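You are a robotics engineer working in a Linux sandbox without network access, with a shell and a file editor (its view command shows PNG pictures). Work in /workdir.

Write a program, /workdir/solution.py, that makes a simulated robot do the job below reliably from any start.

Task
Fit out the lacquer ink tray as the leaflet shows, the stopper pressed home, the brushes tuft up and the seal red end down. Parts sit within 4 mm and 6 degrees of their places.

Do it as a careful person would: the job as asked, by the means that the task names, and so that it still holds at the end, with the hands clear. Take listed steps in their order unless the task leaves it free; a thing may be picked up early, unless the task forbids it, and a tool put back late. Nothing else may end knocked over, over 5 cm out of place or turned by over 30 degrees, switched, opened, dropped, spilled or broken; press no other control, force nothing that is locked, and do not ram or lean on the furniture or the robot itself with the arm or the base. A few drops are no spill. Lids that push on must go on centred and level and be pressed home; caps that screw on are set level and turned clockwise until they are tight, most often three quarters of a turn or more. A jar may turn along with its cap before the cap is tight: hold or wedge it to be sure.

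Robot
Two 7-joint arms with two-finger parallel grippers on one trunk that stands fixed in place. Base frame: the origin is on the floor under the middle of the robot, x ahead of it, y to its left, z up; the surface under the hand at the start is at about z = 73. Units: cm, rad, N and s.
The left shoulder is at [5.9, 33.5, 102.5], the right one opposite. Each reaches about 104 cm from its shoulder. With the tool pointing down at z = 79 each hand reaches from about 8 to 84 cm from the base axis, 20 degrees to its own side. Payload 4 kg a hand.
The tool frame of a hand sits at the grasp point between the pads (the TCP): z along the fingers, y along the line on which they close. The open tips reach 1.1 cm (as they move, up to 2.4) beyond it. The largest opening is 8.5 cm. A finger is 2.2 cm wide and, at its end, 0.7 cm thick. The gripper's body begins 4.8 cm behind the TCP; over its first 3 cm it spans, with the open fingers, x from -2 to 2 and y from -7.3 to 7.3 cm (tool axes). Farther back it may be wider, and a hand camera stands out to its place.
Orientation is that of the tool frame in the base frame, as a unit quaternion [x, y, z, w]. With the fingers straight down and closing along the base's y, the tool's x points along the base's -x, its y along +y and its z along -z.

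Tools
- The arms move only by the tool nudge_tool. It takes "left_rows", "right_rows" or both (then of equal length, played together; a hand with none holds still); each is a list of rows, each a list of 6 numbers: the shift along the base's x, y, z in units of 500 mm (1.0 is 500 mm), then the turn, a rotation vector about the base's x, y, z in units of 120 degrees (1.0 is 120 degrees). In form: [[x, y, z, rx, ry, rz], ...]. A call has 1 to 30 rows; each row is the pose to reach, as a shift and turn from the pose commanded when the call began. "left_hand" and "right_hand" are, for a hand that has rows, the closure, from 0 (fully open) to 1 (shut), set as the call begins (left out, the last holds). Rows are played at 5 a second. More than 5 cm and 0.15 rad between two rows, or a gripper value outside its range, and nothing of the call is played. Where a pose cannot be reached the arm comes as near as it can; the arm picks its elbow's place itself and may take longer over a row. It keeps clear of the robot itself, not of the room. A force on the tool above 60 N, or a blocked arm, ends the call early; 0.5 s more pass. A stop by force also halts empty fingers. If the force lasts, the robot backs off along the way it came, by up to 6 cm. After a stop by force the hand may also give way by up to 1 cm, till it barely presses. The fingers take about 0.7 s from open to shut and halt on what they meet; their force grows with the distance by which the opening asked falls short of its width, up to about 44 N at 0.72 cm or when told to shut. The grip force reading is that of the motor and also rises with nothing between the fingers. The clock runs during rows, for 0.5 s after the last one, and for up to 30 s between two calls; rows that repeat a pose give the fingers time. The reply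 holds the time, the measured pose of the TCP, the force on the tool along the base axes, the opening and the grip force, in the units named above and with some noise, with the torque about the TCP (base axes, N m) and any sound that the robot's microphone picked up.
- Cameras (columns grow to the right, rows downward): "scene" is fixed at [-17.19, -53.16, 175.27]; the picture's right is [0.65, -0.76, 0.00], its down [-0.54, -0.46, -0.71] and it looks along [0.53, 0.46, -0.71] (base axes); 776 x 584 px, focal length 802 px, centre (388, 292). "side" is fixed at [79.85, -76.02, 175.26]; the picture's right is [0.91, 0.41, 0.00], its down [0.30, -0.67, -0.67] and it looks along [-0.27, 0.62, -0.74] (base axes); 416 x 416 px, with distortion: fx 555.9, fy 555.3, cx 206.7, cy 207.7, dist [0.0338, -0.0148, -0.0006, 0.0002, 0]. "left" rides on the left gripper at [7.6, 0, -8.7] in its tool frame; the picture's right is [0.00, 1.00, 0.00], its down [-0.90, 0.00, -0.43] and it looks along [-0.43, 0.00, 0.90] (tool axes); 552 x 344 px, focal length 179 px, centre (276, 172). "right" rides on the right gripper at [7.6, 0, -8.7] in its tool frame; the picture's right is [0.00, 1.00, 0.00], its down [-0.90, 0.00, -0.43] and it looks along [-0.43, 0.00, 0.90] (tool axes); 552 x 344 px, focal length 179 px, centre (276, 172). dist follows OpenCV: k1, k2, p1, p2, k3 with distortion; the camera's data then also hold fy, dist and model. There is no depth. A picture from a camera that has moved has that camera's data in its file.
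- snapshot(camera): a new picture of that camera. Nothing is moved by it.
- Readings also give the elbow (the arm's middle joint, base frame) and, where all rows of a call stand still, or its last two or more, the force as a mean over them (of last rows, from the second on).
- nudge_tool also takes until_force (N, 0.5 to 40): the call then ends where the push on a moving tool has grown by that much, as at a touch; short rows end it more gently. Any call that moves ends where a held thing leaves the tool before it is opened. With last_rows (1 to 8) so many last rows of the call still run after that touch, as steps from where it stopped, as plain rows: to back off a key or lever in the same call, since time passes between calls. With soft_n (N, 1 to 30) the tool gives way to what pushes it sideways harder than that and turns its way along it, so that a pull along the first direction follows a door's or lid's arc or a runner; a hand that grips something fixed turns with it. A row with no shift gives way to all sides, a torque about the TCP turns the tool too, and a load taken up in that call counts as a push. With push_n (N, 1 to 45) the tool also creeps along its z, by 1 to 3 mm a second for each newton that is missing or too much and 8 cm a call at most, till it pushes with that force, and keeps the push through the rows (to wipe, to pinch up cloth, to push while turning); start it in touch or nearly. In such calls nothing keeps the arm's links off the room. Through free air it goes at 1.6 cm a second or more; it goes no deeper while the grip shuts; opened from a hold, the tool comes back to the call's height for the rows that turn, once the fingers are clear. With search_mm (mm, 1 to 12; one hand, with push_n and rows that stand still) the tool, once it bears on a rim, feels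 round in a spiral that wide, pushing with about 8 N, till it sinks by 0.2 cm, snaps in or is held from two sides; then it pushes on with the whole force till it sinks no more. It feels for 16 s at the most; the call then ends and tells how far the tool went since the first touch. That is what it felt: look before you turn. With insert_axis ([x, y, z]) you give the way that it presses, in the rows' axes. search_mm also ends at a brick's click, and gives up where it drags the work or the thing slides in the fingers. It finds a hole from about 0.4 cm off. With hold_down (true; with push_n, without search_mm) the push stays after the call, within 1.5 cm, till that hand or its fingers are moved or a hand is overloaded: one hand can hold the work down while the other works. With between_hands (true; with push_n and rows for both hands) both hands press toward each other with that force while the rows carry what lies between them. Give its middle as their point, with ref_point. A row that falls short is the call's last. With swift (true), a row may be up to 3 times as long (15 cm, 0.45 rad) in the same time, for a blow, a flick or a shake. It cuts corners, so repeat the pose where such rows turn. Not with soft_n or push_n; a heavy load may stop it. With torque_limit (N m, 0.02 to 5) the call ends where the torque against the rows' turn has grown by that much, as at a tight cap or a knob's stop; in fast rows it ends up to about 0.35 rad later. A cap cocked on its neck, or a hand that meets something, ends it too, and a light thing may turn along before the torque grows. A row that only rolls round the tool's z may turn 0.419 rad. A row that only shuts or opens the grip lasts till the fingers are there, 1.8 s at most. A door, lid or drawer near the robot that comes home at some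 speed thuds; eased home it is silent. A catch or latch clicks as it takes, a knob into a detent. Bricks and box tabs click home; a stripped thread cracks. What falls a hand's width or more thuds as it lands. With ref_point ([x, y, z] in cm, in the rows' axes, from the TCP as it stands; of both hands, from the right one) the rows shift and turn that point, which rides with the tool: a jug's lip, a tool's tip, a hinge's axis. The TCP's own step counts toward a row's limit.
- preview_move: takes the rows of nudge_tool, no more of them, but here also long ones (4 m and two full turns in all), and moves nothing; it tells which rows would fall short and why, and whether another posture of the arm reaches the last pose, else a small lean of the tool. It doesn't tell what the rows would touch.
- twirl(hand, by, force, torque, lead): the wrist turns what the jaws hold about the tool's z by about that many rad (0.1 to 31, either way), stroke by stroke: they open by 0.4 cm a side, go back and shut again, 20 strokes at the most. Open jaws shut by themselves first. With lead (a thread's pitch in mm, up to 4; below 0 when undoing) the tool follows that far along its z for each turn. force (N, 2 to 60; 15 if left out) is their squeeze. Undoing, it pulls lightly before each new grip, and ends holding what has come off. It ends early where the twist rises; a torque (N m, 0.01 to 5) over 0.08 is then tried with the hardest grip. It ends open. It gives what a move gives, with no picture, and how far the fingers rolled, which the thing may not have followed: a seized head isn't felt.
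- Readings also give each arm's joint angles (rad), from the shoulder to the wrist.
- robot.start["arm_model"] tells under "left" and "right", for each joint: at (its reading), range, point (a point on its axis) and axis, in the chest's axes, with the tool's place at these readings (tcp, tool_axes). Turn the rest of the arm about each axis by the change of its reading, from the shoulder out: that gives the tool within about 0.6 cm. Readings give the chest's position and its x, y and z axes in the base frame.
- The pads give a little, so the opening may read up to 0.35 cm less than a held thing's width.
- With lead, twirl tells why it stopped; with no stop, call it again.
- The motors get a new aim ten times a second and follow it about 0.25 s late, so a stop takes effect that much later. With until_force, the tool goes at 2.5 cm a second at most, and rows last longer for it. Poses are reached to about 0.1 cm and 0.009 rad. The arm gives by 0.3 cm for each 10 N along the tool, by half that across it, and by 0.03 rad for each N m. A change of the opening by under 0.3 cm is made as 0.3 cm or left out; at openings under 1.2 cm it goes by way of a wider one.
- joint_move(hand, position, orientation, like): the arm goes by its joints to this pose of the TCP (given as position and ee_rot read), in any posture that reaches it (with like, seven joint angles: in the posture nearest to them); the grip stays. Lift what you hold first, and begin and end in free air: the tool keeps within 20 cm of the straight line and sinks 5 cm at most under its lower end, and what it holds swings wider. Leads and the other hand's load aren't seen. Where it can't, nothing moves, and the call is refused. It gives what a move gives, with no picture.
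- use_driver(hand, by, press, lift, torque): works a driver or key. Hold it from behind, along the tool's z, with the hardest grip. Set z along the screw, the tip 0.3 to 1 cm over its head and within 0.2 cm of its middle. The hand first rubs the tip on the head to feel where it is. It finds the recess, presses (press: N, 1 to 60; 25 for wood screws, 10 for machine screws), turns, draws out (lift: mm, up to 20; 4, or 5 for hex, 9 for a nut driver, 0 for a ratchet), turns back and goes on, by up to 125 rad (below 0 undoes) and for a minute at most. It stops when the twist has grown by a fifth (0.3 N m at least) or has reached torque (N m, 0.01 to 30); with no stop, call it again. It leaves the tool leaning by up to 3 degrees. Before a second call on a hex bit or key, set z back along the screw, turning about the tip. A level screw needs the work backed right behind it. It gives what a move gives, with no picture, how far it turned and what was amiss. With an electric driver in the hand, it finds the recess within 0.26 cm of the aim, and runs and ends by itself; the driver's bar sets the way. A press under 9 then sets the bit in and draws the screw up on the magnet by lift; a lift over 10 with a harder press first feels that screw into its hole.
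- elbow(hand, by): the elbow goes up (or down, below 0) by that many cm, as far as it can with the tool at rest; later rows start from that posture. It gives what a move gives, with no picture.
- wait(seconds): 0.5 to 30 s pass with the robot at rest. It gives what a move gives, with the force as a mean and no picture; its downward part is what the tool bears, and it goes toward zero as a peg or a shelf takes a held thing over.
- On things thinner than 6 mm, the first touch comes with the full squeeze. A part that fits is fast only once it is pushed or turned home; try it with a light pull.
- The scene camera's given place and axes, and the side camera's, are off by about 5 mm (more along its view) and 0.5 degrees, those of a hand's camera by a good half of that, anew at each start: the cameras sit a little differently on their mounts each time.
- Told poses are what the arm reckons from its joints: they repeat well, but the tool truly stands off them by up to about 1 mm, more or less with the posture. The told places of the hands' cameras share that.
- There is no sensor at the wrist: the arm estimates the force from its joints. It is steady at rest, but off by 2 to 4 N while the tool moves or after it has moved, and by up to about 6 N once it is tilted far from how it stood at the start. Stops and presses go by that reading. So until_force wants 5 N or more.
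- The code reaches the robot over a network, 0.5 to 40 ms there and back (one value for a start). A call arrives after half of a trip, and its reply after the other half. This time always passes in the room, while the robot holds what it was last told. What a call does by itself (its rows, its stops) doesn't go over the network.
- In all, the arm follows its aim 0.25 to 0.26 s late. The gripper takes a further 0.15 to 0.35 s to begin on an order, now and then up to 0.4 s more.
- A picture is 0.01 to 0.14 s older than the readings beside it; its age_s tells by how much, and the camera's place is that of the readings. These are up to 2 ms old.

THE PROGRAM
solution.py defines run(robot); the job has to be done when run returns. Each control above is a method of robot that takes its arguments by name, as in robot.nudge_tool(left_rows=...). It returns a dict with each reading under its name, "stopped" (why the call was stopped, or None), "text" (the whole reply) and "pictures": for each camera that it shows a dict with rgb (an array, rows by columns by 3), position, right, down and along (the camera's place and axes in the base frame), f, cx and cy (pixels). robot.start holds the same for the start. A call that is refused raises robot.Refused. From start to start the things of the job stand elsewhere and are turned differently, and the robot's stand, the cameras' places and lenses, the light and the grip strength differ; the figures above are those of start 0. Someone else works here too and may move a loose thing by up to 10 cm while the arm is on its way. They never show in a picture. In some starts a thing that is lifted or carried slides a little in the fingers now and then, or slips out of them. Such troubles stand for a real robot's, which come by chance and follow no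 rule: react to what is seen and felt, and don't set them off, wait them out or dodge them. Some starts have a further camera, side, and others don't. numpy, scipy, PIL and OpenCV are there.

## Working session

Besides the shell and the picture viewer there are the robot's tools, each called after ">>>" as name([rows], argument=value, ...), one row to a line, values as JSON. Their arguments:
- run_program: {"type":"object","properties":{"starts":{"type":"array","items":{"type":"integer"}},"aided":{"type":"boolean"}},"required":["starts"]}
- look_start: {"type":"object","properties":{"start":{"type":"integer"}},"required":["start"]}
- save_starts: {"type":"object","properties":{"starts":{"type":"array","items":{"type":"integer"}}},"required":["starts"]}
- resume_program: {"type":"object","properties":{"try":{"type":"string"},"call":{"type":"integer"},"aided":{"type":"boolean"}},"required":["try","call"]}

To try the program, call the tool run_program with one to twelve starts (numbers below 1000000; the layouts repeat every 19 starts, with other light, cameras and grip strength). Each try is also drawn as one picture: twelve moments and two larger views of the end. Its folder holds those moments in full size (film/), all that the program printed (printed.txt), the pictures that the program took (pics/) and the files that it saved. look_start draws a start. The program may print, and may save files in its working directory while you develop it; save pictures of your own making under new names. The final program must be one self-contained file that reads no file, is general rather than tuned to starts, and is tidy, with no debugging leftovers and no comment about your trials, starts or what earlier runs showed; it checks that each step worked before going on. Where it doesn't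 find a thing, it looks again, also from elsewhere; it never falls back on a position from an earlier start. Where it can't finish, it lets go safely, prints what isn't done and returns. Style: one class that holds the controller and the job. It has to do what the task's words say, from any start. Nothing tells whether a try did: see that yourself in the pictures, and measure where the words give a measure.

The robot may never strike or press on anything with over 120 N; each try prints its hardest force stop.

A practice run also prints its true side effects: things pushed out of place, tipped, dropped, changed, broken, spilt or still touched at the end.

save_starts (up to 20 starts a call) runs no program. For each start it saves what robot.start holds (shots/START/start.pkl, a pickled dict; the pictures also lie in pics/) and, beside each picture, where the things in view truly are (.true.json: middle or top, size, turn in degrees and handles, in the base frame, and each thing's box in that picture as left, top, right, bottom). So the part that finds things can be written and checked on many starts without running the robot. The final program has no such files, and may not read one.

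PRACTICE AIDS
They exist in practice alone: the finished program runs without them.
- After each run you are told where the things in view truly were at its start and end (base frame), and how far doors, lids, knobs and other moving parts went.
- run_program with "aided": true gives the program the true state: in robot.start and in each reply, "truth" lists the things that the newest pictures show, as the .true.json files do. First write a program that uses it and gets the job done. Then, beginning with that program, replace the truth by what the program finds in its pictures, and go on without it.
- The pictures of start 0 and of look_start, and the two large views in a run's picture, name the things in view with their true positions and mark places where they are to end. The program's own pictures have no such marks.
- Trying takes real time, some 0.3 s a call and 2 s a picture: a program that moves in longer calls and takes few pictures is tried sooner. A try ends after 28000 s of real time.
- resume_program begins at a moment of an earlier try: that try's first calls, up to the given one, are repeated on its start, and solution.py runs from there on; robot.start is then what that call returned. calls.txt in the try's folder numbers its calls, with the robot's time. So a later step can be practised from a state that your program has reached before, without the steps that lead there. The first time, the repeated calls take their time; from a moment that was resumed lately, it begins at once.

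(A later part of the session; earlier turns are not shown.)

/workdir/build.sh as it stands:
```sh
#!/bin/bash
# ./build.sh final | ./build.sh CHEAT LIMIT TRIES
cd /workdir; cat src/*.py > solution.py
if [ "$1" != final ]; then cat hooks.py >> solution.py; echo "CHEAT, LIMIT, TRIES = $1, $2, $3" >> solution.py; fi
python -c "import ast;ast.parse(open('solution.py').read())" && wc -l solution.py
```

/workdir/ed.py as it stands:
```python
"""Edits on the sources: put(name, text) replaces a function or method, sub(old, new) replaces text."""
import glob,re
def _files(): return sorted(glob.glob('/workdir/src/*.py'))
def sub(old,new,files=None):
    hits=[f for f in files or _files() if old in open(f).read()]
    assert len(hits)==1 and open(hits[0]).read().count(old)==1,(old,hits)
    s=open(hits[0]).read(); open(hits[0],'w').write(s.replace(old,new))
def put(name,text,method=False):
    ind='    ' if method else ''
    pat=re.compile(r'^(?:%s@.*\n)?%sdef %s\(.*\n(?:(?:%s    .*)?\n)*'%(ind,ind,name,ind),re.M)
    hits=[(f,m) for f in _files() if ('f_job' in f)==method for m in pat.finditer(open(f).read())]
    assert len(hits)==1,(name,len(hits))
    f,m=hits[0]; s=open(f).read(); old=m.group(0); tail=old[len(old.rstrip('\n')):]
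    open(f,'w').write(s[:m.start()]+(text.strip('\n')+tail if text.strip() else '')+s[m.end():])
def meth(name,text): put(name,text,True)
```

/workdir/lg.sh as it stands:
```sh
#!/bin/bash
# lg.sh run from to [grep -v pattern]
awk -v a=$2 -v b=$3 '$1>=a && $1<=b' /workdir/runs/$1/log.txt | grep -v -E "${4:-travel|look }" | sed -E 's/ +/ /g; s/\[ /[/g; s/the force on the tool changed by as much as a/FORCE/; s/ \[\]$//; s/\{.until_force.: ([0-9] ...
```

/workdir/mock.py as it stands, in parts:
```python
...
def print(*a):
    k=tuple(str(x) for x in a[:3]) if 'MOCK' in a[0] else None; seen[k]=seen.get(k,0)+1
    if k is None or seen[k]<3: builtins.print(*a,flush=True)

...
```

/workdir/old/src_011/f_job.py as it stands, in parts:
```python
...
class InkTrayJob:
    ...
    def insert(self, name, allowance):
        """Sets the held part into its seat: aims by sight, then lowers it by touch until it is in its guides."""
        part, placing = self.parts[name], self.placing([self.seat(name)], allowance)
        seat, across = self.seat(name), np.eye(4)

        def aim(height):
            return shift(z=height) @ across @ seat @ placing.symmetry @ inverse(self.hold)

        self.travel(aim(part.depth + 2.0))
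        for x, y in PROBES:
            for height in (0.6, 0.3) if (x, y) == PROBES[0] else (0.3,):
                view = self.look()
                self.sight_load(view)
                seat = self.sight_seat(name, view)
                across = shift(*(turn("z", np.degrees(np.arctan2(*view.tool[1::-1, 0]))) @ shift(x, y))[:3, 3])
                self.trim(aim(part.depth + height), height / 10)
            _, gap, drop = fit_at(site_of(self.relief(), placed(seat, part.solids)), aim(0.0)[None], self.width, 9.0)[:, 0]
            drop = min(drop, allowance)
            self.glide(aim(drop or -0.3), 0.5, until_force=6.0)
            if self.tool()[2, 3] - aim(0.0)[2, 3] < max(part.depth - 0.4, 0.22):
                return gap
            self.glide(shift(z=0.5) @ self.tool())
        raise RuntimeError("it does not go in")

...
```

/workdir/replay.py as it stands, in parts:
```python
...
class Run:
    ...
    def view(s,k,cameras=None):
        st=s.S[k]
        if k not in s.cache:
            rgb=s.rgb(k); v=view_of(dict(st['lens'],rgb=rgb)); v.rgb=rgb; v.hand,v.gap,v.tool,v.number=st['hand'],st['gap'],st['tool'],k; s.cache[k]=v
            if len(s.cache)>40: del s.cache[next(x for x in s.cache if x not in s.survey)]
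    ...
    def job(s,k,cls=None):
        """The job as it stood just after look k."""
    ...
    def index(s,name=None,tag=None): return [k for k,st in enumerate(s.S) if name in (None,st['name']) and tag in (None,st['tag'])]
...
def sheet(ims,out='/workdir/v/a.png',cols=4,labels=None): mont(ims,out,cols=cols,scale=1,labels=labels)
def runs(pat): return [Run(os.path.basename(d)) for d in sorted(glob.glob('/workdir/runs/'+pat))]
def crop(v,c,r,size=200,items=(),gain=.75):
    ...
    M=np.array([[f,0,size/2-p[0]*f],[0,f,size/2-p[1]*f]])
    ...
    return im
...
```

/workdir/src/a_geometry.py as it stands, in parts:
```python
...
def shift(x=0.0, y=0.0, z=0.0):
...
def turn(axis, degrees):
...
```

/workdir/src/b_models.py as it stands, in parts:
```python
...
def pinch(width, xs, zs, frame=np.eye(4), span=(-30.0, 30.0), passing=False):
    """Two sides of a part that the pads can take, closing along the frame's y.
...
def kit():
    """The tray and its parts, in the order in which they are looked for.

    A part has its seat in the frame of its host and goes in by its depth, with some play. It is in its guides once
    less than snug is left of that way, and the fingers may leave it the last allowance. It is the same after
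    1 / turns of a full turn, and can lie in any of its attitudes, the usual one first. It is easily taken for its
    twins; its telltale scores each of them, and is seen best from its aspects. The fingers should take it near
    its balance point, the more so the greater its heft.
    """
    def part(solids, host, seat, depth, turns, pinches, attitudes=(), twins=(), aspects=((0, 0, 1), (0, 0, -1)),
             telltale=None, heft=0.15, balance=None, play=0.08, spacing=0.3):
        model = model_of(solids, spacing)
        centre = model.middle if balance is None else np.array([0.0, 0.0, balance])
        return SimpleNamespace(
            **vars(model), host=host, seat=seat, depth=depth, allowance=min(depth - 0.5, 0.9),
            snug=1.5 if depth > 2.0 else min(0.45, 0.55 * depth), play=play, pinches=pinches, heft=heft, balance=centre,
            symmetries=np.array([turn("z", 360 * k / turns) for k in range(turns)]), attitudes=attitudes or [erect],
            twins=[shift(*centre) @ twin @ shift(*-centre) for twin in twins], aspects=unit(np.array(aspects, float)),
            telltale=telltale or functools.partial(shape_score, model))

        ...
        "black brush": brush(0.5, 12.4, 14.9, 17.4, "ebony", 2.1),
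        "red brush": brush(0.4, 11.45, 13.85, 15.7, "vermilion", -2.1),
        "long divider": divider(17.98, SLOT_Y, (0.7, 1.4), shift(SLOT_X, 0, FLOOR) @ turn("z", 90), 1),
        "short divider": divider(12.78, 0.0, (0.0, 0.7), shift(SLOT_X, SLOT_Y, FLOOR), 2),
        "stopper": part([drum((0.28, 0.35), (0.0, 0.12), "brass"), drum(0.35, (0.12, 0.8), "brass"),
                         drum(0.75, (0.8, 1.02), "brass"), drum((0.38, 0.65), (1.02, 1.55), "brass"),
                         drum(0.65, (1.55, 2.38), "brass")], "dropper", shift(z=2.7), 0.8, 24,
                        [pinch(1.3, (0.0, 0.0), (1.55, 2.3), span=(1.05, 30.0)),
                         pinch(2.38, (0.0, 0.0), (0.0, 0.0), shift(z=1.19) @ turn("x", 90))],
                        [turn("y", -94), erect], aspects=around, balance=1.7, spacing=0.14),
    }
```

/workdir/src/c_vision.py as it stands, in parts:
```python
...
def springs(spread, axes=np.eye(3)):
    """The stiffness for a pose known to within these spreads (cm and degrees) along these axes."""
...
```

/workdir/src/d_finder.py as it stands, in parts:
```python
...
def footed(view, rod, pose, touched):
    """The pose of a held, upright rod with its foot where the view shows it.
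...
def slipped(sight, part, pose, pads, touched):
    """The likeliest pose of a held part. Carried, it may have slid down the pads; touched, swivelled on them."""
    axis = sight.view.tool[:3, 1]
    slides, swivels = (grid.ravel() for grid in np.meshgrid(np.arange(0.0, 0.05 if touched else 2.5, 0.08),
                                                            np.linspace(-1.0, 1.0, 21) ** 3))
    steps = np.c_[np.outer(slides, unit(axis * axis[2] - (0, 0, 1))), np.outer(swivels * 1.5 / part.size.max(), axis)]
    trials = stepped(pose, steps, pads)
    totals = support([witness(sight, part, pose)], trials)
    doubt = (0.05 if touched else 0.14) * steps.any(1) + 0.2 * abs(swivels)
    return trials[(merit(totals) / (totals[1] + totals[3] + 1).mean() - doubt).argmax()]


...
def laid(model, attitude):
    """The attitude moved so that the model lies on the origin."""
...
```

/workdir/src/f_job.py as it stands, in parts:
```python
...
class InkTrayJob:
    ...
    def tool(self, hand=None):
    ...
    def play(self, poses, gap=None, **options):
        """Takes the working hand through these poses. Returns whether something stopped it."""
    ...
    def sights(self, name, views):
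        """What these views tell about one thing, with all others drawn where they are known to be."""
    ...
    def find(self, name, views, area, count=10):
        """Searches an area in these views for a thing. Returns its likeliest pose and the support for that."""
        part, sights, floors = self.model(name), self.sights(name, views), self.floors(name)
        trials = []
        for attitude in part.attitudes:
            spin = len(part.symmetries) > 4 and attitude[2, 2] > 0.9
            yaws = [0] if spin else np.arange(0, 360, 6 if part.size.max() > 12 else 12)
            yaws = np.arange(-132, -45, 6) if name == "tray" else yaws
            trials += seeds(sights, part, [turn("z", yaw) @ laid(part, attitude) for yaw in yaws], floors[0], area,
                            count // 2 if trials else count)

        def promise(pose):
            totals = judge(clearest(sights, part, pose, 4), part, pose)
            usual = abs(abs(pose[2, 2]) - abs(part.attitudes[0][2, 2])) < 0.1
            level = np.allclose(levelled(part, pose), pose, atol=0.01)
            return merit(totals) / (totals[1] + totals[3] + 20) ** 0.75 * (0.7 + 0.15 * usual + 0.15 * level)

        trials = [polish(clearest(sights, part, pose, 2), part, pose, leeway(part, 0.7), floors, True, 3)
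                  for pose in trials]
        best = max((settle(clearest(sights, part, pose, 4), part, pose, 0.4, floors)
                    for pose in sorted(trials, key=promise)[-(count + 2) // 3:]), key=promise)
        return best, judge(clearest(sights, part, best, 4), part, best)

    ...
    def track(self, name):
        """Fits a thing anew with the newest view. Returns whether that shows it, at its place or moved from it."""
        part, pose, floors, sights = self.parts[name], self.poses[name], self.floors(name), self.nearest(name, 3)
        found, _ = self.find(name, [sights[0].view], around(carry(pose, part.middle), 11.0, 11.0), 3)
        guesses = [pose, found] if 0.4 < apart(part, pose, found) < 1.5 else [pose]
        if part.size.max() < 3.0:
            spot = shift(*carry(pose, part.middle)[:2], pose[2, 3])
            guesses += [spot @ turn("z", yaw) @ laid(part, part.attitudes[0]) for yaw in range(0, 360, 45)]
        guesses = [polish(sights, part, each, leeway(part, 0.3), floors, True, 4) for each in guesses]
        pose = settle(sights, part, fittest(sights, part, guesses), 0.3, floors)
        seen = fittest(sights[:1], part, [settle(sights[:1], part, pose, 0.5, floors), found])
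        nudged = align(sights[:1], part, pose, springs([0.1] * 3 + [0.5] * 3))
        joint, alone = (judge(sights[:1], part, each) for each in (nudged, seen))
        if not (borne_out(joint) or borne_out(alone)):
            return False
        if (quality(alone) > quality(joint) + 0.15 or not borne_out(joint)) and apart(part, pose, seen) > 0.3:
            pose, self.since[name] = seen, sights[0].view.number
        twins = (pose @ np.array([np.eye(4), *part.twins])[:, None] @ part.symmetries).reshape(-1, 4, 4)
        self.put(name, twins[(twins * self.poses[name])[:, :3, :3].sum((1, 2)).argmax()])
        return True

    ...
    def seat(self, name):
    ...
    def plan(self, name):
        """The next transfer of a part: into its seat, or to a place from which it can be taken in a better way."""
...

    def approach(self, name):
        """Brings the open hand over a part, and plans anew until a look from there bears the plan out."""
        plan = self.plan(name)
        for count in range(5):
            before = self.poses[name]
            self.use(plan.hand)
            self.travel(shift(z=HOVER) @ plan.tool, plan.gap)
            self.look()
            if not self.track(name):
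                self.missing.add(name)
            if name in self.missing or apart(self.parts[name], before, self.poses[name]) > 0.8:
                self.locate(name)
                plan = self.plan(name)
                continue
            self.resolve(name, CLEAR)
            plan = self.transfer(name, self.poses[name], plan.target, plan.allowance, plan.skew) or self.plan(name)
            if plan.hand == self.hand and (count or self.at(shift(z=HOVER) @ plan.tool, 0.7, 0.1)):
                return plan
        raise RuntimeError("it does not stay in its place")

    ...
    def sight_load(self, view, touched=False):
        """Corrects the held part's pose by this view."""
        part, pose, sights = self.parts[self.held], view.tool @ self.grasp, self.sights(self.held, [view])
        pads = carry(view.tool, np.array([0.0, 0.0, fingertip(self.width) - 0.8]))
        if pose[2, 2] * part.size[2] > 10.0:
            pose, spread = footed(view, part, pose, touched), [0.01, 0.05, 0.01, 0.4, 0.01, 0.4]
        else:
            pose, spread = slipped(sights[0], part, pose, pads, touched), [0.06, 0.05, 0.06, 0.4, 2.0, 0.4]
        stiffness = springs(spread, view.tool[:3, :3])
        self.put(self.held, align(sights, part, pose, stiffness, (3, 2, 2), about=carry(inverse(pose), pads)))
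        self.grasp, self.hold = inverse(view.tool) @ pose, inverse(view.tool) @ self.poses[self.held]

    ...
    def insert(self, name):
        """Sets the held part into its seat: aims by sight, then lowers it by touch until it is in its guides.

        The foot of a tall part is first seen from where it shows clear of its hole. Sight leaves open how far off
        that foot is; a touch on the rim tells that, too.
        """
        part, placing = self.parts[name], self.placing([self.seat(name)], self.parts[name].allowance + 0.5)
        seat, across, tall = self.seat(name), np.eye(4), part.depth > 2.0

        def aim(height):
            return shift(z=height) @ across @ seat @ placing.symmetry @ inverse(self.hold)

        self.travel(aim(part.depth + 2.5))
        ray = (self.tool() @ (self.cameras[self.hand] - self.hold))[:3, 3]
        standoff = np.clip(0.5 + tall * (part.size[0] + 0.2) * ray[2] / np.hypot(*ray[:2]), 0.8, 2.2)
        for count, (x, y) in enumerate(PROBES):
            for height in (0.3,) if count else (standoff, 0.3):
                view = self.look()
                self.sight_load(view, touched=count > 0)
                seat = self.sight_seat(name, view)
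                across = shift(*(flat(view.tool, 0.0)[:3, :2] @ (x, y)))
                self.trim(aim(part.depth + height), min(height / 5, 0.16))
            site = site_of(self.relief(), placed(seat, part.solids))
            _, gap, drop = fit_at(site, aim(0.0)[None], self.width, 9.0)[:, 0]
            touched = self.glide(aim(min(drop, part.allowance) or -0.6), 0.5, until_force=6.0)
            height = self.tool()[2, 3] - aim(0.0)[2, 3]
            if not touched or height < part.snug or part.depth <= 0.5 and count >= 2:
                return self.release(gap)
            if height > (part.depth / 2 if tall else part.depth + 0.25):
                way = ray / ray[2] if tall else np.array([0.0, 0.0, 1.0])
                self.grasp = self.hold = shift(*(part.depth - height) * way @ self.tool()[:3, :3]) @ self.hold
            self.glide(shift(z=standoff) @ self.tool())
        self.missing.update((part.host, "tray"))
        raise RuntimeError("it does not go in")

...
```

```bash
cd /workdir && ./py t_track.py '01[89]_*' stopper > /tmp/tr_old.txt; cat > e1.py <<'EOF'
from ed import *
sub('''            snug=1.5 if depth > 2.0 else min(0.45, 0.55 * depth), play=play, pinches=pinches, heft=heft, balance=centre,
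''','''            tall=depth > 2.0, snug=1.5 if depth > 2.0 else min(0.45, 0.55 * depth), play=play,
            pinches=pinches, heft=heft, balance=centre,
''')
sub('''    A part has its seat in the frame of its host and goes in by its depth, with some play. It is in its guides once
    less than snug is left of that way, and the fingers may leave it the last allowance. It is the same after
    1 / turns of a full turn, and can lie in any of its attitudes, the usual one first. It is easily taken for its
    twins; its telltale scores each of them, and is seen best from its aspects. The fingers should take it near
    its balance point, the more so the greater its heft.
''','''    A part has its seat in the frame of its host and goes in by its depth, with some play; a tall one stands in a
    hole. It is in its guides once less than snug is left of that way, and the fingers may leave it the last
    allowance. It is the same after 1 / turns of a full turn, and can lie in any of its attitudes, the usual one
    first. It is easily taken for its twins; its telltale scores each of them, and is seen best from its aspects.
    The fingers should take it near its balance point, the more so the greater its heft.
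''')
sub('''np.linspace(-1.0, 1.0, 21) ** 3))''','''[0.0] if part.tall else np.linspace(-1.0, 1.0, 21) ** 3))''')
sub('''            pose, spread = footed(view, part, pose, touched), [0.01, 0.05, 0.01, 0.4, 0.01, 0.4]
        else:
            pose, spread = slipped(sights[0], part, pose, pads, touched), [0.06, 0.05, 0.06, 0.4, 2.0, 0.4]
        stiffness = springs(spread, view.tool[:3, :3])
''','''            pose, leave = footed(view, part, pose, touched), 0.01
        else:
            pose, leave = slipped(sights[0], part, pose, pads, touched), 0.06
        stiffness = springs([leave, 0.05, leave, 0.4, 0.05 if part.tall else 2.0, 0.4], view.tool[:3, :3])
''')
sub('''        seat, across, tall = self.seat(name), np.eye(4), part.depth > 2.0
''','''        seat, across = self.seat(name), np.eye(4)
''')
sub('0.5 + tall * (part','0.5 + part.tall * (part')
sub('part.depth / 2 if tall else','part.depth / 2 if part.tall else')
sub('ray / ray[2] if tall else','ray / ray[2] if part.tall else')
sub('''                         pinch(2.38, (0.0, 0.0), (0.0, 0.0), shift(z=1.19) @ turn("x", 90))],
                        [turn("y", -94), erect], aspects''','''                         pinch(2.38, (0.0, 0.0), (0.0, 0.0), shift(z=1.19) @ turn("x", 90)),
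                         pinch(1.5, (0.0, 0.0), (0.9, 0.9), span=(-30.0, 1.9))],
                        [turn("y", -94), erect, flips[1]], aspects''')
sub('''spin = len(part.symmetries) > 4 and attitude[2, 2] > 0.9''','''spin = len(part.symmetries) > 4 and abs(attitude[2, 2]) > 0.9''')
sub('''            guesses += [spot @ turn("z", yaw) @ laid(part, part.attitudes[0]) for yaw in range(0, 360, 45)]
''','''            guesses += [spot @ turn("z", yaw) @ laid(part, part.attitudes[0]) for yaw in range(0, 360, 45)]
            guesses += [spot @ laid(part, attitude) for attitude in part.attitudes[1:]]
''')
EOF
./py e1.py; ./py t_track.py '01[89]_*' stopper > /tmp/tr_new.txt; wc -l /tmp/tr_*.txt; paste -d'\n' /tmp/tr_old.txt /tmp/tr_new.txt | awk 'NR%2{a=$0;n=split($0,x," ");next} {m=split($0,y," "); split(x[n],p,"[t/]"); split(y[m],q,"[t/]"); if ((q[2]-q[3])^2>50 || (p[2]-p[3])^2>50) print $0, "| old", x[n]}' | cut -c1-130
```

```text
  101 /tmp/tr_new.txt
  101 /tmp/tr_old.txt
  202 total
71  57 peek stopper  1 was 0.4 q 0.43/0.43 e 0.48  [0.63 0.17 0.29] y0.0 t180.0/101 | old t94.0/101
73  58 peek stopper  1 was 1.7 q 0.53/0.53 e 0.59  [-0.57 -0.16 -0.01] y0.0 t0.0/180 | old t0.0/180
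73  59 peek stopper  1 was 1.7 q 0.41/0.41 e 0.41  [-0.15 -0.08 -0.01] y0.0 t180.0/180 | old t0.0/180
73  60 peek stopper  1 was 0.1 q 0.58/0.58 e 0.56  [-0.16 -0.04 -0.01] y0.0 t180.0/180 | old t94.0/180
73  61 appr stopper  1 was 0.7 q 0.45/0.45 e 0.44  [-0.17 -0.05 -0.  ] y0.0 t180.0/180 | old t0.0/180
73  62 peek stopper  1 was 0.3 q 0.58/0.58 e 0.55  [-0.14 -0.05 -0.04] y0.0 t180.0/180 | old t94.0/180
73  63 appr stopper  1 was 0.7 q 0.50/0.50 e 0.49  [-0.14 -0.07 -0.05] y0.0 t180.0/180 | old t0.0/180
73  64 peek stopper  1 was 0.1 q 0.57/0.57 e 0.55  [-0.16 -0.03 -0.01] y0.0 t180.0/180 | old t94.0/180
73  65 appr stopper  1 was 0.7 q 0.43/0.43 e 0.41  [-0.18  0.   -0.02] y0.0 t180.0/180 | old t0.0/180
73  66 peek stopper  1 was 0.2 q 0.57/0.57 e 0.54  [-0.13 -0.11 -0.04] y0.0 t180.0/180 | old t94.0/180
73  67 appr stopper  1 was 0.8 q 0.53/0.53 e 0.52  [-0.13 -0.1  -0.04] y0.0 t180.0/180 | old t0.0/180
73  68 peek stopper  1 was 0.1 q 0.65/0.65 e 0.64  [-0.11 -0.08 -0.02] y0.0 t180.0/180 | old t94.0/180
73  69 appr stopper  1 was 0.8 q 0.41/0.41 e 0.39  [-0.13 -0.06 -0.03] y0.0 t180.0/180 | old t0.0/180
73  70 peek stopper  1 was 0.1 q 0.56/0.56 e 0.54  [-0.11 -0.08 -0.  ] y0.0 t180.0/180 | old t94.0/180
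73  71 peek stopper  1 was 0.8 q 0.61/0.61 e 0.60  [-0.13 -0.1  -0.01] y0.0 t180.0/180 | old t0.0/180
73  72 appr stopper  1 was 0.1 q 0.65/0.65 e 0.65  [-0.13 -0.09 -0.  ] y0.0 t180.0/180 | old t0.0/180
73  73 appr stopper  1 was 0.2 q 0.47/0.47 e 0.46  [-0.13 -0.09 -0.01] y0.0 t180.0/180 | old t94.0/180
73  74 peek stopper  1 was 0.5 q 0.62/0.62 e 0.62  [-0.15 -0.07 -0.  ] y0.0 t180.0/180 | old t0.0/180
73  75 appr stopper  1 was 0.3 q 0.48/0.48 e 0.46  [-0.15 -0.07 -0.  ] y0.0 t180.0/180 | old t94.0/180
73  76 peek stopper  1 was 0.8 q 0.61/0.61 e 0.59  [-0.17 -0.08 -0.03] y0.0 t180.0/180 | old t94.0/180
73  77 appr stopper  1 was 0.7 q 0.41/0.41 e 0.38  [-0.17 -0.06 -0.04] y0.0 t180.0/180 | old t0.0/180
73  78 peek stopper  1 was 0.2 q 0.59/0.59 e 0.57  [-0.11 -0.07 -0.02] y0.0 t180.0/180 | old t94.0/180
73  79 appr stopper  1 was 0.8 q 0.51/0.51 e 0.50  [-0.14 -0.11 -0.04] y0.0 t180.0/180 | old t0.0/180
73  80 peek stopper  1 was 0.1 q 0.65/0.65 e 0.63  [-0.12 -0.09 -0.  ] y0.0 t180.0/180 | old t94.0/180
73  81 peek stopper  1 was 0.8 q 0.61/0.61 e 0.60  [-0.11 -0.1   0.01] y0.0 t180.0/180 | old t0.0/180
73  82 appr stopper  1 was 0.2 q 0.56/0.56 e 0.55  [-0.12 -0.1   0.01] y0.0 t180.0/180 | old t0.0/180
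73  83 appr stopper  1 was 0.3 q 0.69/0.69 e 0.69  [-0.19 -0.06 -0.  ] y0.0 t180.0/180 | old t94.0/180
73  84 peek stopper  1 was 0.8 q 0.63/0.63 e 0.61  [-0.15 -0.07 -0.04] y0.0 t180.0/180 | old t94.0/180
73  85 appr stopper  1 was 0.9 q 0.43/0.43 e 0.41  [-0.14 -0.07 -0.04] y0.0 t180.0/180 | old t0.0/180
73  86 peek stopper  1 was 0.1 q 0.57/0.57 e 0.54  [-0.16 -0.03 -0.02] y0.0 t180.0/180 | old t94.0/180
73  87 appr stopper  1 was 0.7 q 0.45/0.45 e 0.44  [-0.15 -0.02 -0.03] y0.0 t180.0/180 | old t0.0/180
73  88 peek stopper  1 was 0.1 q 0.57/0.57 e 0.55  [-0.14 -0.09  0.01] y0.0 t180.0/180 | old t94.0/180
73  89 appr stopper  1 was 0.8 q 0.52/0.52 e 0.51  [-0.15 -0.09  0.01] y0.0 t180.0/180 | old t0.0/180
73  90 peek stopper  1 was 0.1 q 0.57/0.57 e 0.55  [-0.18 -0.   -0.01] y0.0 t180.0/180 | old t94.0/180
73  91 peek stopper  1 was 0.7 q 0.52/0.52 e 0.49  [-0.16 -0.06  0.01] y0.0 t180.0/180 | old t0.0/180
73  92 appr stopper  1 was 0.1 q 0.67/0.67 e 0.66  [-0.17 -0.05  0.01] y0.0 t180.0/180 | old t94.0/180
73  93 peek stopper  1 was 0.7 q 0.56/0.56 e 0.54  [-0.13 -0.06  0.  ] y0.0 t180.0/180 | old t0.0/180
73  94 appr stopper  1 was 0.3 q 0.69/0.69 e 0.71  [-0.14 -0.07 -0.05] y0.0 t180.0/180 | old t94.0/180
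73  95 peek stopper  1 was 0.8 q 0.56/0.56 e 0.54  [-0.18 -0.05 -0.03] y0.0 t180.0/180 | old t0.0/180
73  96 appr stopper  1 was 0.5 q 0.49/0.49 e 0.47  [-0.18 -0.05 -0.03] y0.0 t180.0/180 | old t0.0/180
```

```bash
cd /workdir && grep "^71" /tmp/tr_new.txt; W=170 ./lg.sh 019_start71 366 420 "look |travel|resolve|trim"; cat > t1.py <<'EOF'
from replay import *
r=Run('019_start73'); j=r.job(60); j.missing.discard('stopper'); j.track('stopper'); t=time.time()
p=j.plan('stopper'); print(time.time()-t,p.cost,p.hand,p.pinch.width,p.tool[:3,3],p.tool[:3,2],p.gap,p.target[:3,2],p.target[:3,3],p.grasp[:3,3],p.grasp[:3,2])
j.poses['stopper']=p.target; j.staged.add('stopper'); p=j.plan('stopper'); print(p.cost,p.pinch.width,p.target[:3,2],p.target[:3,3])
r=Run('019_start71'); ims=[]
for k in r.index('stopper')[:8]: ims.append(crop(r.view(k),r.S[k]['truth']['stopper']['centre'],2.2,150,[],gain=.7))
sheet(ims,cols=8)
EOF
./py t1.py
```

```text
71  54 peek stopper  1 was 0.5 q 0.65/0.65 e 0.62  [-0.06 -0.01  0.06] y0.0 t107.5/106
71  55 appr stopper  1 was 0.1 q 0.54/0.54 e 0.54  [-0.06 -0.02  0.05] y0.0 t107.7/106
71  56 appr stopper  1 was 0.1 q 0.50/0.50 e 0.47  [-0.06 -0.02  0.05] y0.0 t106.8/106
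71  57 peek stopper  1 was 0.4 q 0.43/0.43 e 0.48  [0.63 0.17 0.29] y0.0 t180.0/101
71  58 peek stopper  1 was 0.4 q 0.58/0.58 e 0.60  [-0.04 -0.06 -0.17] y0.0 t94.0/101
71  59 peek stopper  1 was 0.2 q 0.59/0.59 e 0.59  [ 0.01 -0.02 -0.17] y0.0 t94.0/101
71  60 appr stopper  1 was 0.2 q 0.49/0.49 e 0.48  [ 0.01 -0.02 -0.16] y0.0 t94.0/101
71  62 peek stopper  1 was 0.4 q 0.68/0.68 e 0.67  [-0.09  0.01  0.03] y0.0 t94.0/94
71  63 appr stopper  1 was 0.1 q 0.61/0.61 e 0.59  [-0.08 -0.01  0.04] y0.0 t94.0/94
71  67 peek stopper  1 was 0.0 q 0.62/0.62 e 0.63  [ 0.02 -0.02 -0.05] y0.0 t6.2/0
 378 track stopper True [0.52 0.5 0.54 0.5 0.5 ] err [-0.06 -0.02 0.05] yaw 0.0 tilt 106.8/106
 378 take stopper left cost 6.9 lean 17 gap 3.98 skew grasp [0.5 -2.07 1.19] [-0.26 0.97 -0. ] err [-0.06 -0.02 0.05] yaw 0.0 tilt 106.8/106
 382 nudge l u8 [67.41 33.4 76. ] F [-4.2, 0.8, 1.2] gap 4.0 0.1
 384 nudge l {} [67.68 33.18 76.87] F [-5.1, -0.3, 0.9] gap 0.0 29.9 the held thing left the tool; the commanded p
 386 !! FAIL stopper the fingers did not close on it
 387 === attempt stopper
 387 !! search stopper 0
 394 find stopper 2 q 0.53 m 16 err [-0.03 -0.06 -0.16] yaw 0.0 tilt 94.0/101
 406 track stopper True [0.59 0.59 0.59 0.59 0.59] err [0.01 -0.02 -0.17] yaw 0.0 tilt 94.0/101
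 413 track stopper True [0.52 0.49 0.52 0.49 0.49] err [0.01 -0.02 -0.16] yaw 0.0 tilt 94.0/101
 413 take stopper left cost 3.1 lean 4 gap 2.9000000000000004 grasp [2.01 0. 2.21] [-1. 0. -0.] err [0.01 -0.02 -0.16] yaw 0.0 tilt 94.0/101
 417 nudge l u8 [68.28 34.33 75.58] F [-3.4, 0.8, 2.6] gap 2.89 0.1
 419 held 1.37 38.4 [-2.4, 1.6, -0.6]
 419 !! set down stopper
2.6414928436279297 6.350622928079642 left 1.5 [51.71 23.84 76.67] [-0.56 -0.44 -0.71] 3.1 [ 0.    1.   -0.07] [49.3  23.31 74.73] [ 1.74  0.   -0.39] [-0.71  0.    0.71]
3.602478636616326 1.3 [0. 0. 1.] [56.6   1.19 77.16]
```

View /workdir/v/a.png

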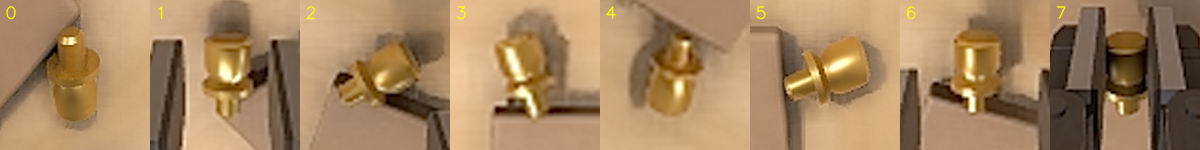

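```bash
cd /workdir && cat > t1.py <<'EOF'
from replay import *
for r in runs('01[89]_*'):
    ks=r.index('stopper','approach')[:1]
    for k in ks:
        j=r.job(k); j.missing.discard('stopper'); p=j.plan('stopper'); print(r.name[9:],'%.1f'%p.cost,p.pinch.width,'up%.0f'%p.target[2,2],end='; ')
    r.cache.clear()
EOF
./py t1.py; awk 'length>120{print substr(FILENAME,5,1)":"FNR": "$0}' src/*.py; ./build.sh False 1500 8
```

```text
45 4.3 1.3 up1; 49 3.1 2.38 up-0; 53 4.1 1.3 up1; 58 4.1 1.3 up1; 62 2.9 2.38 up-0; 67 3.7 1.3 up1; 57 3.0 1.3 up-0; 59 3.6 2.38 up-0; 61 3.2 2.38 up-0; 69 3.2 2.38 up-0; 71 9.3 1.3 up-0; 73 4.1 2.38 up-0; 74 3.2 2.38 up-0; 75 4.6 1.3 up1; 2124 solution.py
```

>>> run_program(starts=[73,74,79,82,84,85], aided=true)

```text
start 73: the program ran to its end; ended at 905 s after 439 calls; force stops 0; side effects: none; picture: runs/020_start73/film.png
truly, at the start (base frame, cm): short divider middle [61.4, -16.2, 74.6], turned -87.0 degrees; long divider middle [69.0, 2.0, 74.6], turned -90.0 degrees; purple inkstone middle [42.3, 17.9, 75.1], turned -75.0 degrees; ink stick rest middle [44.8, 31.3, 75.1], turned 148.0 degrees; vermilion ink stick middle [65.3, 16.5, 75.0], turned -37.0 degrees; copper water dropper middle [56.5, 31.0, 75.6], turned -90.0 degrees; seal paste pot middle [43.5, -20.5, 75.1], turned -90.0 degrees; blue porcelain lid middle [53.8, -27.8, 75.2], turned 138.0 degrees; walnut brush stand middle [50.0, -13.0, 75.7], turned -90.0 degrees; bamboo writing brush middle [65.0, -15.0, 83.8], turned -90.0 degrees; black writing brush middle [65.0, -21.0, 83.0], turned -90.0 degrees; red writing brush middle [65.0, -27.0, 82.1], turned -90.0 degrees; green stone seal middle [66.1, -35.0, 73.8], turned 179.0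 degrees; brass stopper middle [54.9, 13.3, 74.6], turned -132.0 degrees; lacquer ink tray middle [51.0, 2.0, 74.9], turned -90.0 degrees; ink kit board middle [55.0, 2.0, 75.0], turned -90.0 degrees
truly, at the end (base frame, cm): short divider middle [53.6, 4.4, 75.2], turned 90.0 degrees; long divider middle [51.1, 4.4, 75.2], turned 0.0 degrees; purple inkstone middle [47.8, 1.2, 75.7], turned -90.0 degrees; ink stick rest middle [47.8, 7.5, 75.7], turned 90.0 degrees; vermilion ink stick middle [47.9, 7.6, 77.1], turned -90.0 degrees; copper water dropper middle [56.7, 0.9, 76.2], turned -89.0 degrees; seal paste pot middle [56.7, 7.7, 75.7], turned -30.0 degrees; blue porcelain lid middle [56.7, 7.6, 77.7], turned 168.0 degrees; walnut brush stand middle [50.9, -4.4, 76.3], turned -90.0 degrees; bamboo writing brush middle [57.2, -4.4, 84.9], turned -90.0 degrees; black writing brush middle [53.0, -4.4, 84.1], turned -60.0 degrees; red writing brush middle [42.4, -22.1, 74.3], turned -70.0 degrees; green stone seal middle [44.6, -4.4, 78.5], turned -180.0 degrees; brass stopper middle [56.7, 1.0, 78.4], turned -126.0 degrees; striped cloth middle [56.5, 51.3, 75.7], its own corners [[66.4, 56.1, 74.8], [69.6, 51.6, 74.4], [47.5, 39.5, 73.0], [46.9, 56.4, 73.0]], 29% lying open
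Not done: red brush
21 events, t 905.1 cpu 244

start 74: the program ran to its end; ended at 724 s after 420 calls; force stops 0; side effects: none; picture: runs/020_start74/film.png
truly, at the start (base frame, cm): short divider middle [64.8, 3.7, 74.6], turned -73.0 degrees; long divider middle [65.3, -20.6, 74.6], turned -87.0 degrees; purple inkstone middle [42.5, 3.5, 75.1], turned -90.0 degrees; ink stick rest middle [42.5, 13.0, 75.1], turned -90.0 degrees; vermilion ink stick middle [54.4, 6.2, 75.2], turned -111.0 degrees; copper water dropper middle [54.0, 13.9, 75.6], turned -90.0 degrees; seal paste pot middle [32.8, -39.2, 74.9], turned 73.0 degrees; blue porcelain lid middle [41.4, -36.8, 75.2], turned -78.0 degrees; walnut brush stand middle [47.2, -28.4, 75.7], turned 77.0 degrees; bamboo writing brush middle [60.0, -30.0, 83.8], turned -90.0 degrees; black writing brush middle [60.0, -36.0, 83.0], turned -90.0 degrees; red writing brush middle [60.0, -42.0, 82.1], turned -90.0 degrees; green stone seal middle [45.2, -47.9, 76.1], turned -6.0 degrees; brass stopper middle [59.4, 11.2, 74.6], turned -8.0 degrees; lacquer ink tray middle [46.0, -13.0, 74.9], turned -90.0 degrees; ink kit board middle [50.0, -13.0, 75.0], turned -90.0 degrees
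truly, at the end (base frame, cm): short divider middle [48.5, -10.7, 75.2], turned -90.0 degrees; long divider middle [46.0, -10.6, 75.2], turned 0.0 degrees; purple inkstone middle [42.8, -14.0, 75.7], turned -90.0 degrees; ink stick rest middle [42.8, -7.5, 75.7], turned -90.0 degrees; vermilion ink stick middle [42.7, -7.5, 77.1], turned -90.0 degrees; copper water dropper middle [51.9, -14.1, 76.2], turned -91.0 degrees; seal paste pot middle [51.8, -7.5, 75.7], turned 41.0 degrees; blue porcelain lid middle [51.8, -7.6, 77.7], turned -64.0 degrees; walnut brush stand middle [46.1, -19.5, 76.3], turned -90.0 degrees; bamboo writing brush middle [52.4, -19.5, 84.9], turned -89.0 degrees; black writing brush middle [48.2, -19.5, 84.1], turned -60.0 degrees; red writing brush middle [44.0, -19.6, 83.2], turned 90.0 degrees; green stone seal middle [39.8, -19.6, 78.5], turned -179.0 degrees; brass stopper middle [51.9, -14.0, 78.4], turned 97.0 degrees; striped cloth middle [51.5, 36.3, 75.7], its own corners [[61.4, 41.1, 74.8], [64.6, 36.6, 74.4], [42.5, 24.5, 73.0], [41.9, 41.4, 73.0]], 29% lying open; cloth box middle [45.0, 71.5, 75.5], turned -90.0 degrees
The ink tray is fitted out.
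11 events, t 723.5 cpu 142

start 79: the program ran to its end; ended at 713 s after 395 calls; force stops 0; side effects: none; picture: runs/020_start79/film.png
truly, at the start (base frame, cm): short divider middle [58.2, -6.6, 74.6], turned -81.0 degrees; long divider middle [64.0, -13.0, 74.6], turned -90.0 degrees; purple inkstone middle [42.5, 3.5, 75.1], turned -90.0 degrees; ink stick rest middle [45.4, 12.4, 75.1], turned -74.0 degrees; vermilion ink stick middle [55.0, 16.1, 74.6], turned -11.0 degrees; copper water dropper middle [67.6, 13.9, 75.3], turned 46.0 degrees; seal paste pot middle [67.1, -41.9, 74.9], turned 147.0 degrees; blue porcelain lid middle [37.0, -47.0, 74.9], turned -8.0 degrees; walnut brush stand middle [46.8, -40.9, 75.7], turned -178.0 degrees; bamboo writing brush middle [60.0, -30.0, 83.8], turned -90.0 degrees; black writing brush middle [60.0, -36.0, 83.0], turned -90.0 degrees; red writing brush middle [60.0, -42.0, 82.1], turned -90.0 degrees; green stone seal middle [55.7, -25.6, 77.0], turned -89.0 degrees; brass stopper middle [54.5, 8.2, 74.6], turned 50.0 degrees; lacquer ink tray middle [46.0, -13.0, 74.9], turned -90.0 degrees; ink kit board middle [50.0, -13.0, 75.0], turned -90.0 degrees
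truly, at the end (base frame, cm): short divider middle [48.6, -10.6, 75.2], turned -90.0 degrees; long divider middle [46.2, -10.6, 75.2], turned 0.0 degrees; purple inkstone middle [42.9, -13.7, 75.7], turned -90.0 degrees; ink stick rest middle [42.8, -7.4, 75.7], turned -91.0 degrees; vermilion ink stick middle [42.8, -7.4, 77.1], turned -91.0 degrees; copper water dropper middle [51.8, -14.1, 76.2], turned -90.0 degrees; seal paste pot middle [51.9, -7.5, 75.7], turned -97.0 degrees; blue porcelain lid middle [51.8, -7.5, 77.7], turned 81.0 degrees; walnut brush stand middle [46.0, -19.5, 76.3], turned -90.0 degrees; bamboo writing brush middle [52.3, -19.4, 84.9], turned -90.0 degrees; black writing brush middle [48.1, -19.4, 84.1], turned -30.0 degrees; red writing brush middle [43.9, -19.4, 83.2], turned 90.0 degrees; green stone seal middle [39.7, -19.5, 78.5], turned -90.0 degrees; brass stopper middle [51.8, -14.0, 78.4], turned 97.0 degrees; striped cloth middle [51.5, 36.3, 75.7], its own corners [[61.4, 41.1, 74.8], [64.6, 36.6, 74.4], [42.5, 24.5, 73.0], [41.9, 41.4, 73.0]], 29% lying open; cloth box middle [45.0, 71.5, 75.5], turned -90.0 degrees
The ink tray is fitted out.
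6 events, t 713.4 cpu 140

start 82: the program ran to its end; ended at 737 s after 420 calls; force stops 0; side effects: none; picture: runs/020_start82/film.png
truly, at the start (base frame, cm): short divider middle [65.0, 2.0, 74.6], turned -90.0 degrees; long divider middle [69.0, 2.0, 74.6], turned -90.0 degrees; purple inkstone middle [47.5, 18.5, 75.1], turned -90.0 degrees; ink stick rest middle [45.6, 32.7, 75.1], turned 23.0 degrees; vermilion ink stick middle [60.5, 15.3, 75.0], turned -69.0 degrees; copper water dropper middle [58.3, 33.6, 75.6], turned -124.0 degrees; seal paste pot middle [40.6, -24.7, 75.1], turned 81.0 degrees; blue porcelain lid middle [51.5, -28.8, 75.2], turned -99.0 degrees; walnut brush stand middle [52.0, -12.1, 75.7], turned -100.0 degrees; bamboo writing brush middle [65.0, -15.0, 83.8], turned -90.0 degrees; black writing brush middle [65.0, -21.0, 83.0], turned -90.0 degrees; red writing brush middle [65.0, -27.0, 82.1], turned -90.0 degrees; green stone seal middle [71.6, -32.2, 76.1], turned 136.0 degrees; brass stopper middle [62.5, 22.8, 74.6], turned -34.0 degrees; lacquer ink tray middle [51.0, 2.0, 74.9], turned -90.0 degrees; ink kit board middle [55.0, 2.0, 75.0], turned -90.0 degrees
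truly, at the end (base frame, cm): short divider middle [53.5, 4.4, 75.2], turned -90.0 degrees; long divider middle [51.1, 4.4, 75.2], turned 0.0 degrees; purple inkstone middle [47.8, 1.3, 75.7], turned -89.0 degrees; ink stick rest middle [47.9, 7.5, 75.7], turned -90.0 degrees; vermilion ink stick middle [47.9, 7.5, 77.1], turned -90.0 degrees; copper water dropper middle [56.7, 1.2, 76.2], turned -91.0 degrees; seal paste pot middle [56.8, 7.6, 75.7], turned 51.0 degrees; blue porcelain lid middle [56.7, 7.6, 77.7], turned -84.0 degrees; walnut brush stand middle [51.0, -4.5, 76.3], turned -90.0 degrees; bamboo writing brush middle [57.3, -4.4, 84.9], turned -75.0 degrees; black writing brush middle [53.1, -4.4, 84.1], turned -60.0 degrees; red writing brush middle [48.9, -4.4, 83.2], turned 91.0 degrees; green stone seal middle [44.7, -4.6, 78.5], turned 91.0 degrees; brass stopper middle [56.7, 1.3, 78.4], turned -104.0 degrees; striped cloth middle [56.5, 51.3, 75.7], its own corners [[66.4, 56.1, 74.8], [69.6, 51.6, 74.4], [47.5, 39.5, 73.0], [46.9, 56.4, 73.0]], 29% lying open
The ink tray is fitted out.
6 events, t 737.0 cpu 143

start 84: the program ran to its end; ended at 820 s after 463 calls; force stops 0; side effects: none; picture: runs/020_start84/film.png
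truly, at the start (base frame, cm): short divider middle [75.0, -8.0, 74.6], turned -90.0 degrees; long divider middle [79.0, -8.0, 74.6], turned -90.0 degrees; purple inkstone middle [57.5, 8.5, 75.1], turned -90.0 degrees; ink stick rest middle [53.8, 20.2, 75.1], turned -68.0 degrees; vermilion ink stick middle [76.7, 13.2, 75.0], turned 121.0 degrees; copper water dropper middle [71.5, 22.0, 75.6], turned 77.0 degrees; seal paste pot middle [66.4, -41.3, 75.1], turned 78.0 degrees; blue porcelain lid middle [54.8, -29.8, 75.2], turned -156.0 degrees; walnut brush stand middle [60.0, -23.0, 75.7], turned -90.0 degrees; bamboo writing brush middle [75.0, -25.0, 83.8], turned -90.0 degrees; black writing brush middle [75.0, -31.0, 83.0], turned -90.0 degrees; red writing brush middle [75.0, -37.0, 82.1], turned -90.0 degrees; green stone seal middle [51.3, -39.4, 77.0], turned -55.0 degrees; brass stopper middle [72.8, 5.6, 74.6], turned 58.0 degrees; lacquer ink tray middle [61.0, -8.0, 74.9], turned -90.0 degrees; ink kit board middle [65.0, -8.0, 75.0], turned -90.0 degrees
truly, at the end (base frame, cm): short divider middle [63.6, -5.6, 75.2], turned -90.0 degrees; long divider middle [61.1, -5.6, 75.2], turned 0.0 degrees; purple inkstone middle [58.0, -8.7, 75.7], turned -90.0 degrees; ink stick rest middle [57.9, -2.4, 75.7], turned -90.0 degrees; vermilion ink stick middle [57.8, -2.4, 77.1], turned -91.0 degrees; copper water dropper middle [66.7, -8.9, 76.2], turned -90.0 degrees; seal paste pot middle [66.7, -2.5, 75.7], turned 105.0 degrees; blue porcelain lid middle [66.8, -2.5, 77.7], turned -140.0 degrees; walnut brush stand middle [60.9, -14.5, 76.3], turned -90.0 degrees; bamboo writing brush middle [67.2, -14.6, 84.9], turned -90.0 degrees; black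 writing brush middle [62.9, -14.5, 84.1], turned -75.0 degrees; red writing brush middle [58.8, -14.5, 83.2], turned -90.0 degrees; green stone seal middle [54.5, -14.6, 78.5], turned -90.0 degrees; brass stopper middle [66.7, -8.8, 78.4], turned 98.0 degrees; striped cloth middle [66.5, 41.3, 75.7], its own corners [[76.4, 46.1, 74.8], [79.6, 41.6, 74.4], [57.5, 29.5, 73.0], [56.9, 46.4, 73.0]], 29% lying open; cloth box middle [60.0, 76.5, 75.5], turned -90.0 degrees
The ink tray is fitted out.
17 events, t 820.0 cpu 148

start 85: the program ran to its end; ended at 771 s after 422 calls; force stops 0; side effects: none; picture: runs/020_start85/film.png
truly, at the start (base frame, cm): short divider middle [65.0, -3.0, 74.6], turned -90.0 degrees; long divider middle [69.0, -3.0, 74.6], turned -90.0 degrees; purple inkstone middle [40.0, 13.2, 75.1], turned -174.0 degrees; ink stick rest middle [41.4, 26.9, 75.1], turned -169.0 degrees; vermilion ink stick middle [52.7, 13.3, 74.6], turned 23.0 degrees; copper water dropper middle [58.0, 26.0, 75.6], turned -173.0 degrees; seal paste pot middle [70.7, -35.3, 75.1], turned 42.0 degrees; blue porcelain lid middle [55.3, -33.9, 75.2], turned 26.0 degrees; walnut brush stand middle [47.0, -21.1, 75.7], turned 64.0 degrees; bamboo writing brush middle [65.0, -20.0, 83.8], turned -90.0 degrees; black writing brush middle [65.0, -26.0, 83.0], turned -90.0 degrees; red writing brush middle [65.0, -32.0, 82.1], turned -90.0 degrees; green stone seal middle [48.9, -33.5, 77.0], turned -9.0 degrees; brass stopper middle [50.0, 23.6, 74.6], turned -26.0 degrees; lacquer ink tray middle [51.0, -3.0, 74.9], turned -90.0 degrees; ink kit board middle [55.0, -3.0, 75.0], turned -90.0 degrees
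truly, at the end (base frame, cm): short divider middle [53.6, -0.6, 75.2], turned -90.0 degrees; long divider middle [51.1, -0.5, 75.2], turned 0.0 degrees; purple inkstone middle [47.9, -3.8, 75.7], turned -90.0 degrees; ink stick rest middle [47.8, 2.7, 75.7], turned 90.0 degrees; vermilion ink stick middle [47.9, 2.7, 77.1], turned -90.0 degrees; copper water dropper middle [56.7, -3.9, 76.2], turned -91.0 degrees; seal paste pot middle [56.8, 2.7, 75.7], turned 131.0 degrees; blue porcelain lid middle [56.8, 2.6, 77.7], turned 25.0 degrees; walnut brush stand middle [51.1, -9.4, 76.3], turned -90.0 degrees; bamboo writing brush middle [57.4, -9.4, 84.9], turned -106.0 degrees; black writing brush middle [53.2, -9.4, 84.1], turned -40.0 degrees; red writing brush middle [49.0, -9.4, 83.2], turned 150.0 degrees; green stone seal middle [44.8, -9.4, 78.5], turned -180.0 degrees; brass stopper middle [56.7, -3.8, 78.4], turned 65.0 degrees; striped cloth middle [56.5, 46.3, 75.7], its own corners [[66.4, 51.1, 74.8], [69.6, 46.6, 74.4], [47.5, 34.5, 73.0], [46.9, 51.4, 73.0]], 29% lying open; cloth box middle [50.0, 81.5, 75.5], turned -90.0 degrees
The ink tray is fitted out.
13 events, t 770.6 cpu 141
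```

```bash
cd /workdir; cat runs/020_start73/events.txt | cut -c1-220; cat lg.sh; wc -l src/*.py hooks.py
```

```text
161 probes long divider 2
370 set down stopper
373 slid stopper [ 0.   -0.04  0.56] 0.0
386 no sweep stopper  
386 no sweep stopper  
414 slid stopper [0.07 0.01 0.09] 0.3
558 slid bamboo brush [-0.02 -0.    0.01] -0.0
612 slid black brush [-0.14  0.    0.05] 0.0
651 sound thud
651 FAIL red brush it slipped from the fingers
653 search red brush 0
653 no sweep red brush  
653 no sweep red brush  
677 FAIL red brush the fingers cannot take it where it lies
699 FAIL red brush the fingers cannot take it where it lies
720 FAIL red brush the fingers cannot take it where it lies
741 FAIL red brush the fingers cannot take it where it lies
763 FAIL red brush the fingers cannot take it where it lies
783 FAIL red brush the fingers cannot take it where it lies
804 FAIL red brush the fingers cannot take it where it lies
818 GAVE UP red brush
#!/bin/bash
# lg.sh run from to [grep -v pattern]
awk -v a=$2 -v b=$3 '$1>=a && $1<=b' /workdir/runs/$1/log.txt | grep -v -E "${4:-travel|look }" | sed -E 's/ +/ /g; s/\[ /[/g; s/the force on the tool changed by as much as a/FORCE/; s/ \[\]$//; s/\{.until_force.: ([0-9]+).0\}/u\1/; s/ T \[[^]]*\]//' | cut -c1-${W:-150}
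   296 src/a_geometry.py
   230 src/b_models.py
   139 src/c_vision.py
   368 src/d_finder.py
   120 src/e_planner.py
   838 src/f_job.py
   132 hooks.py
  2123 total
```

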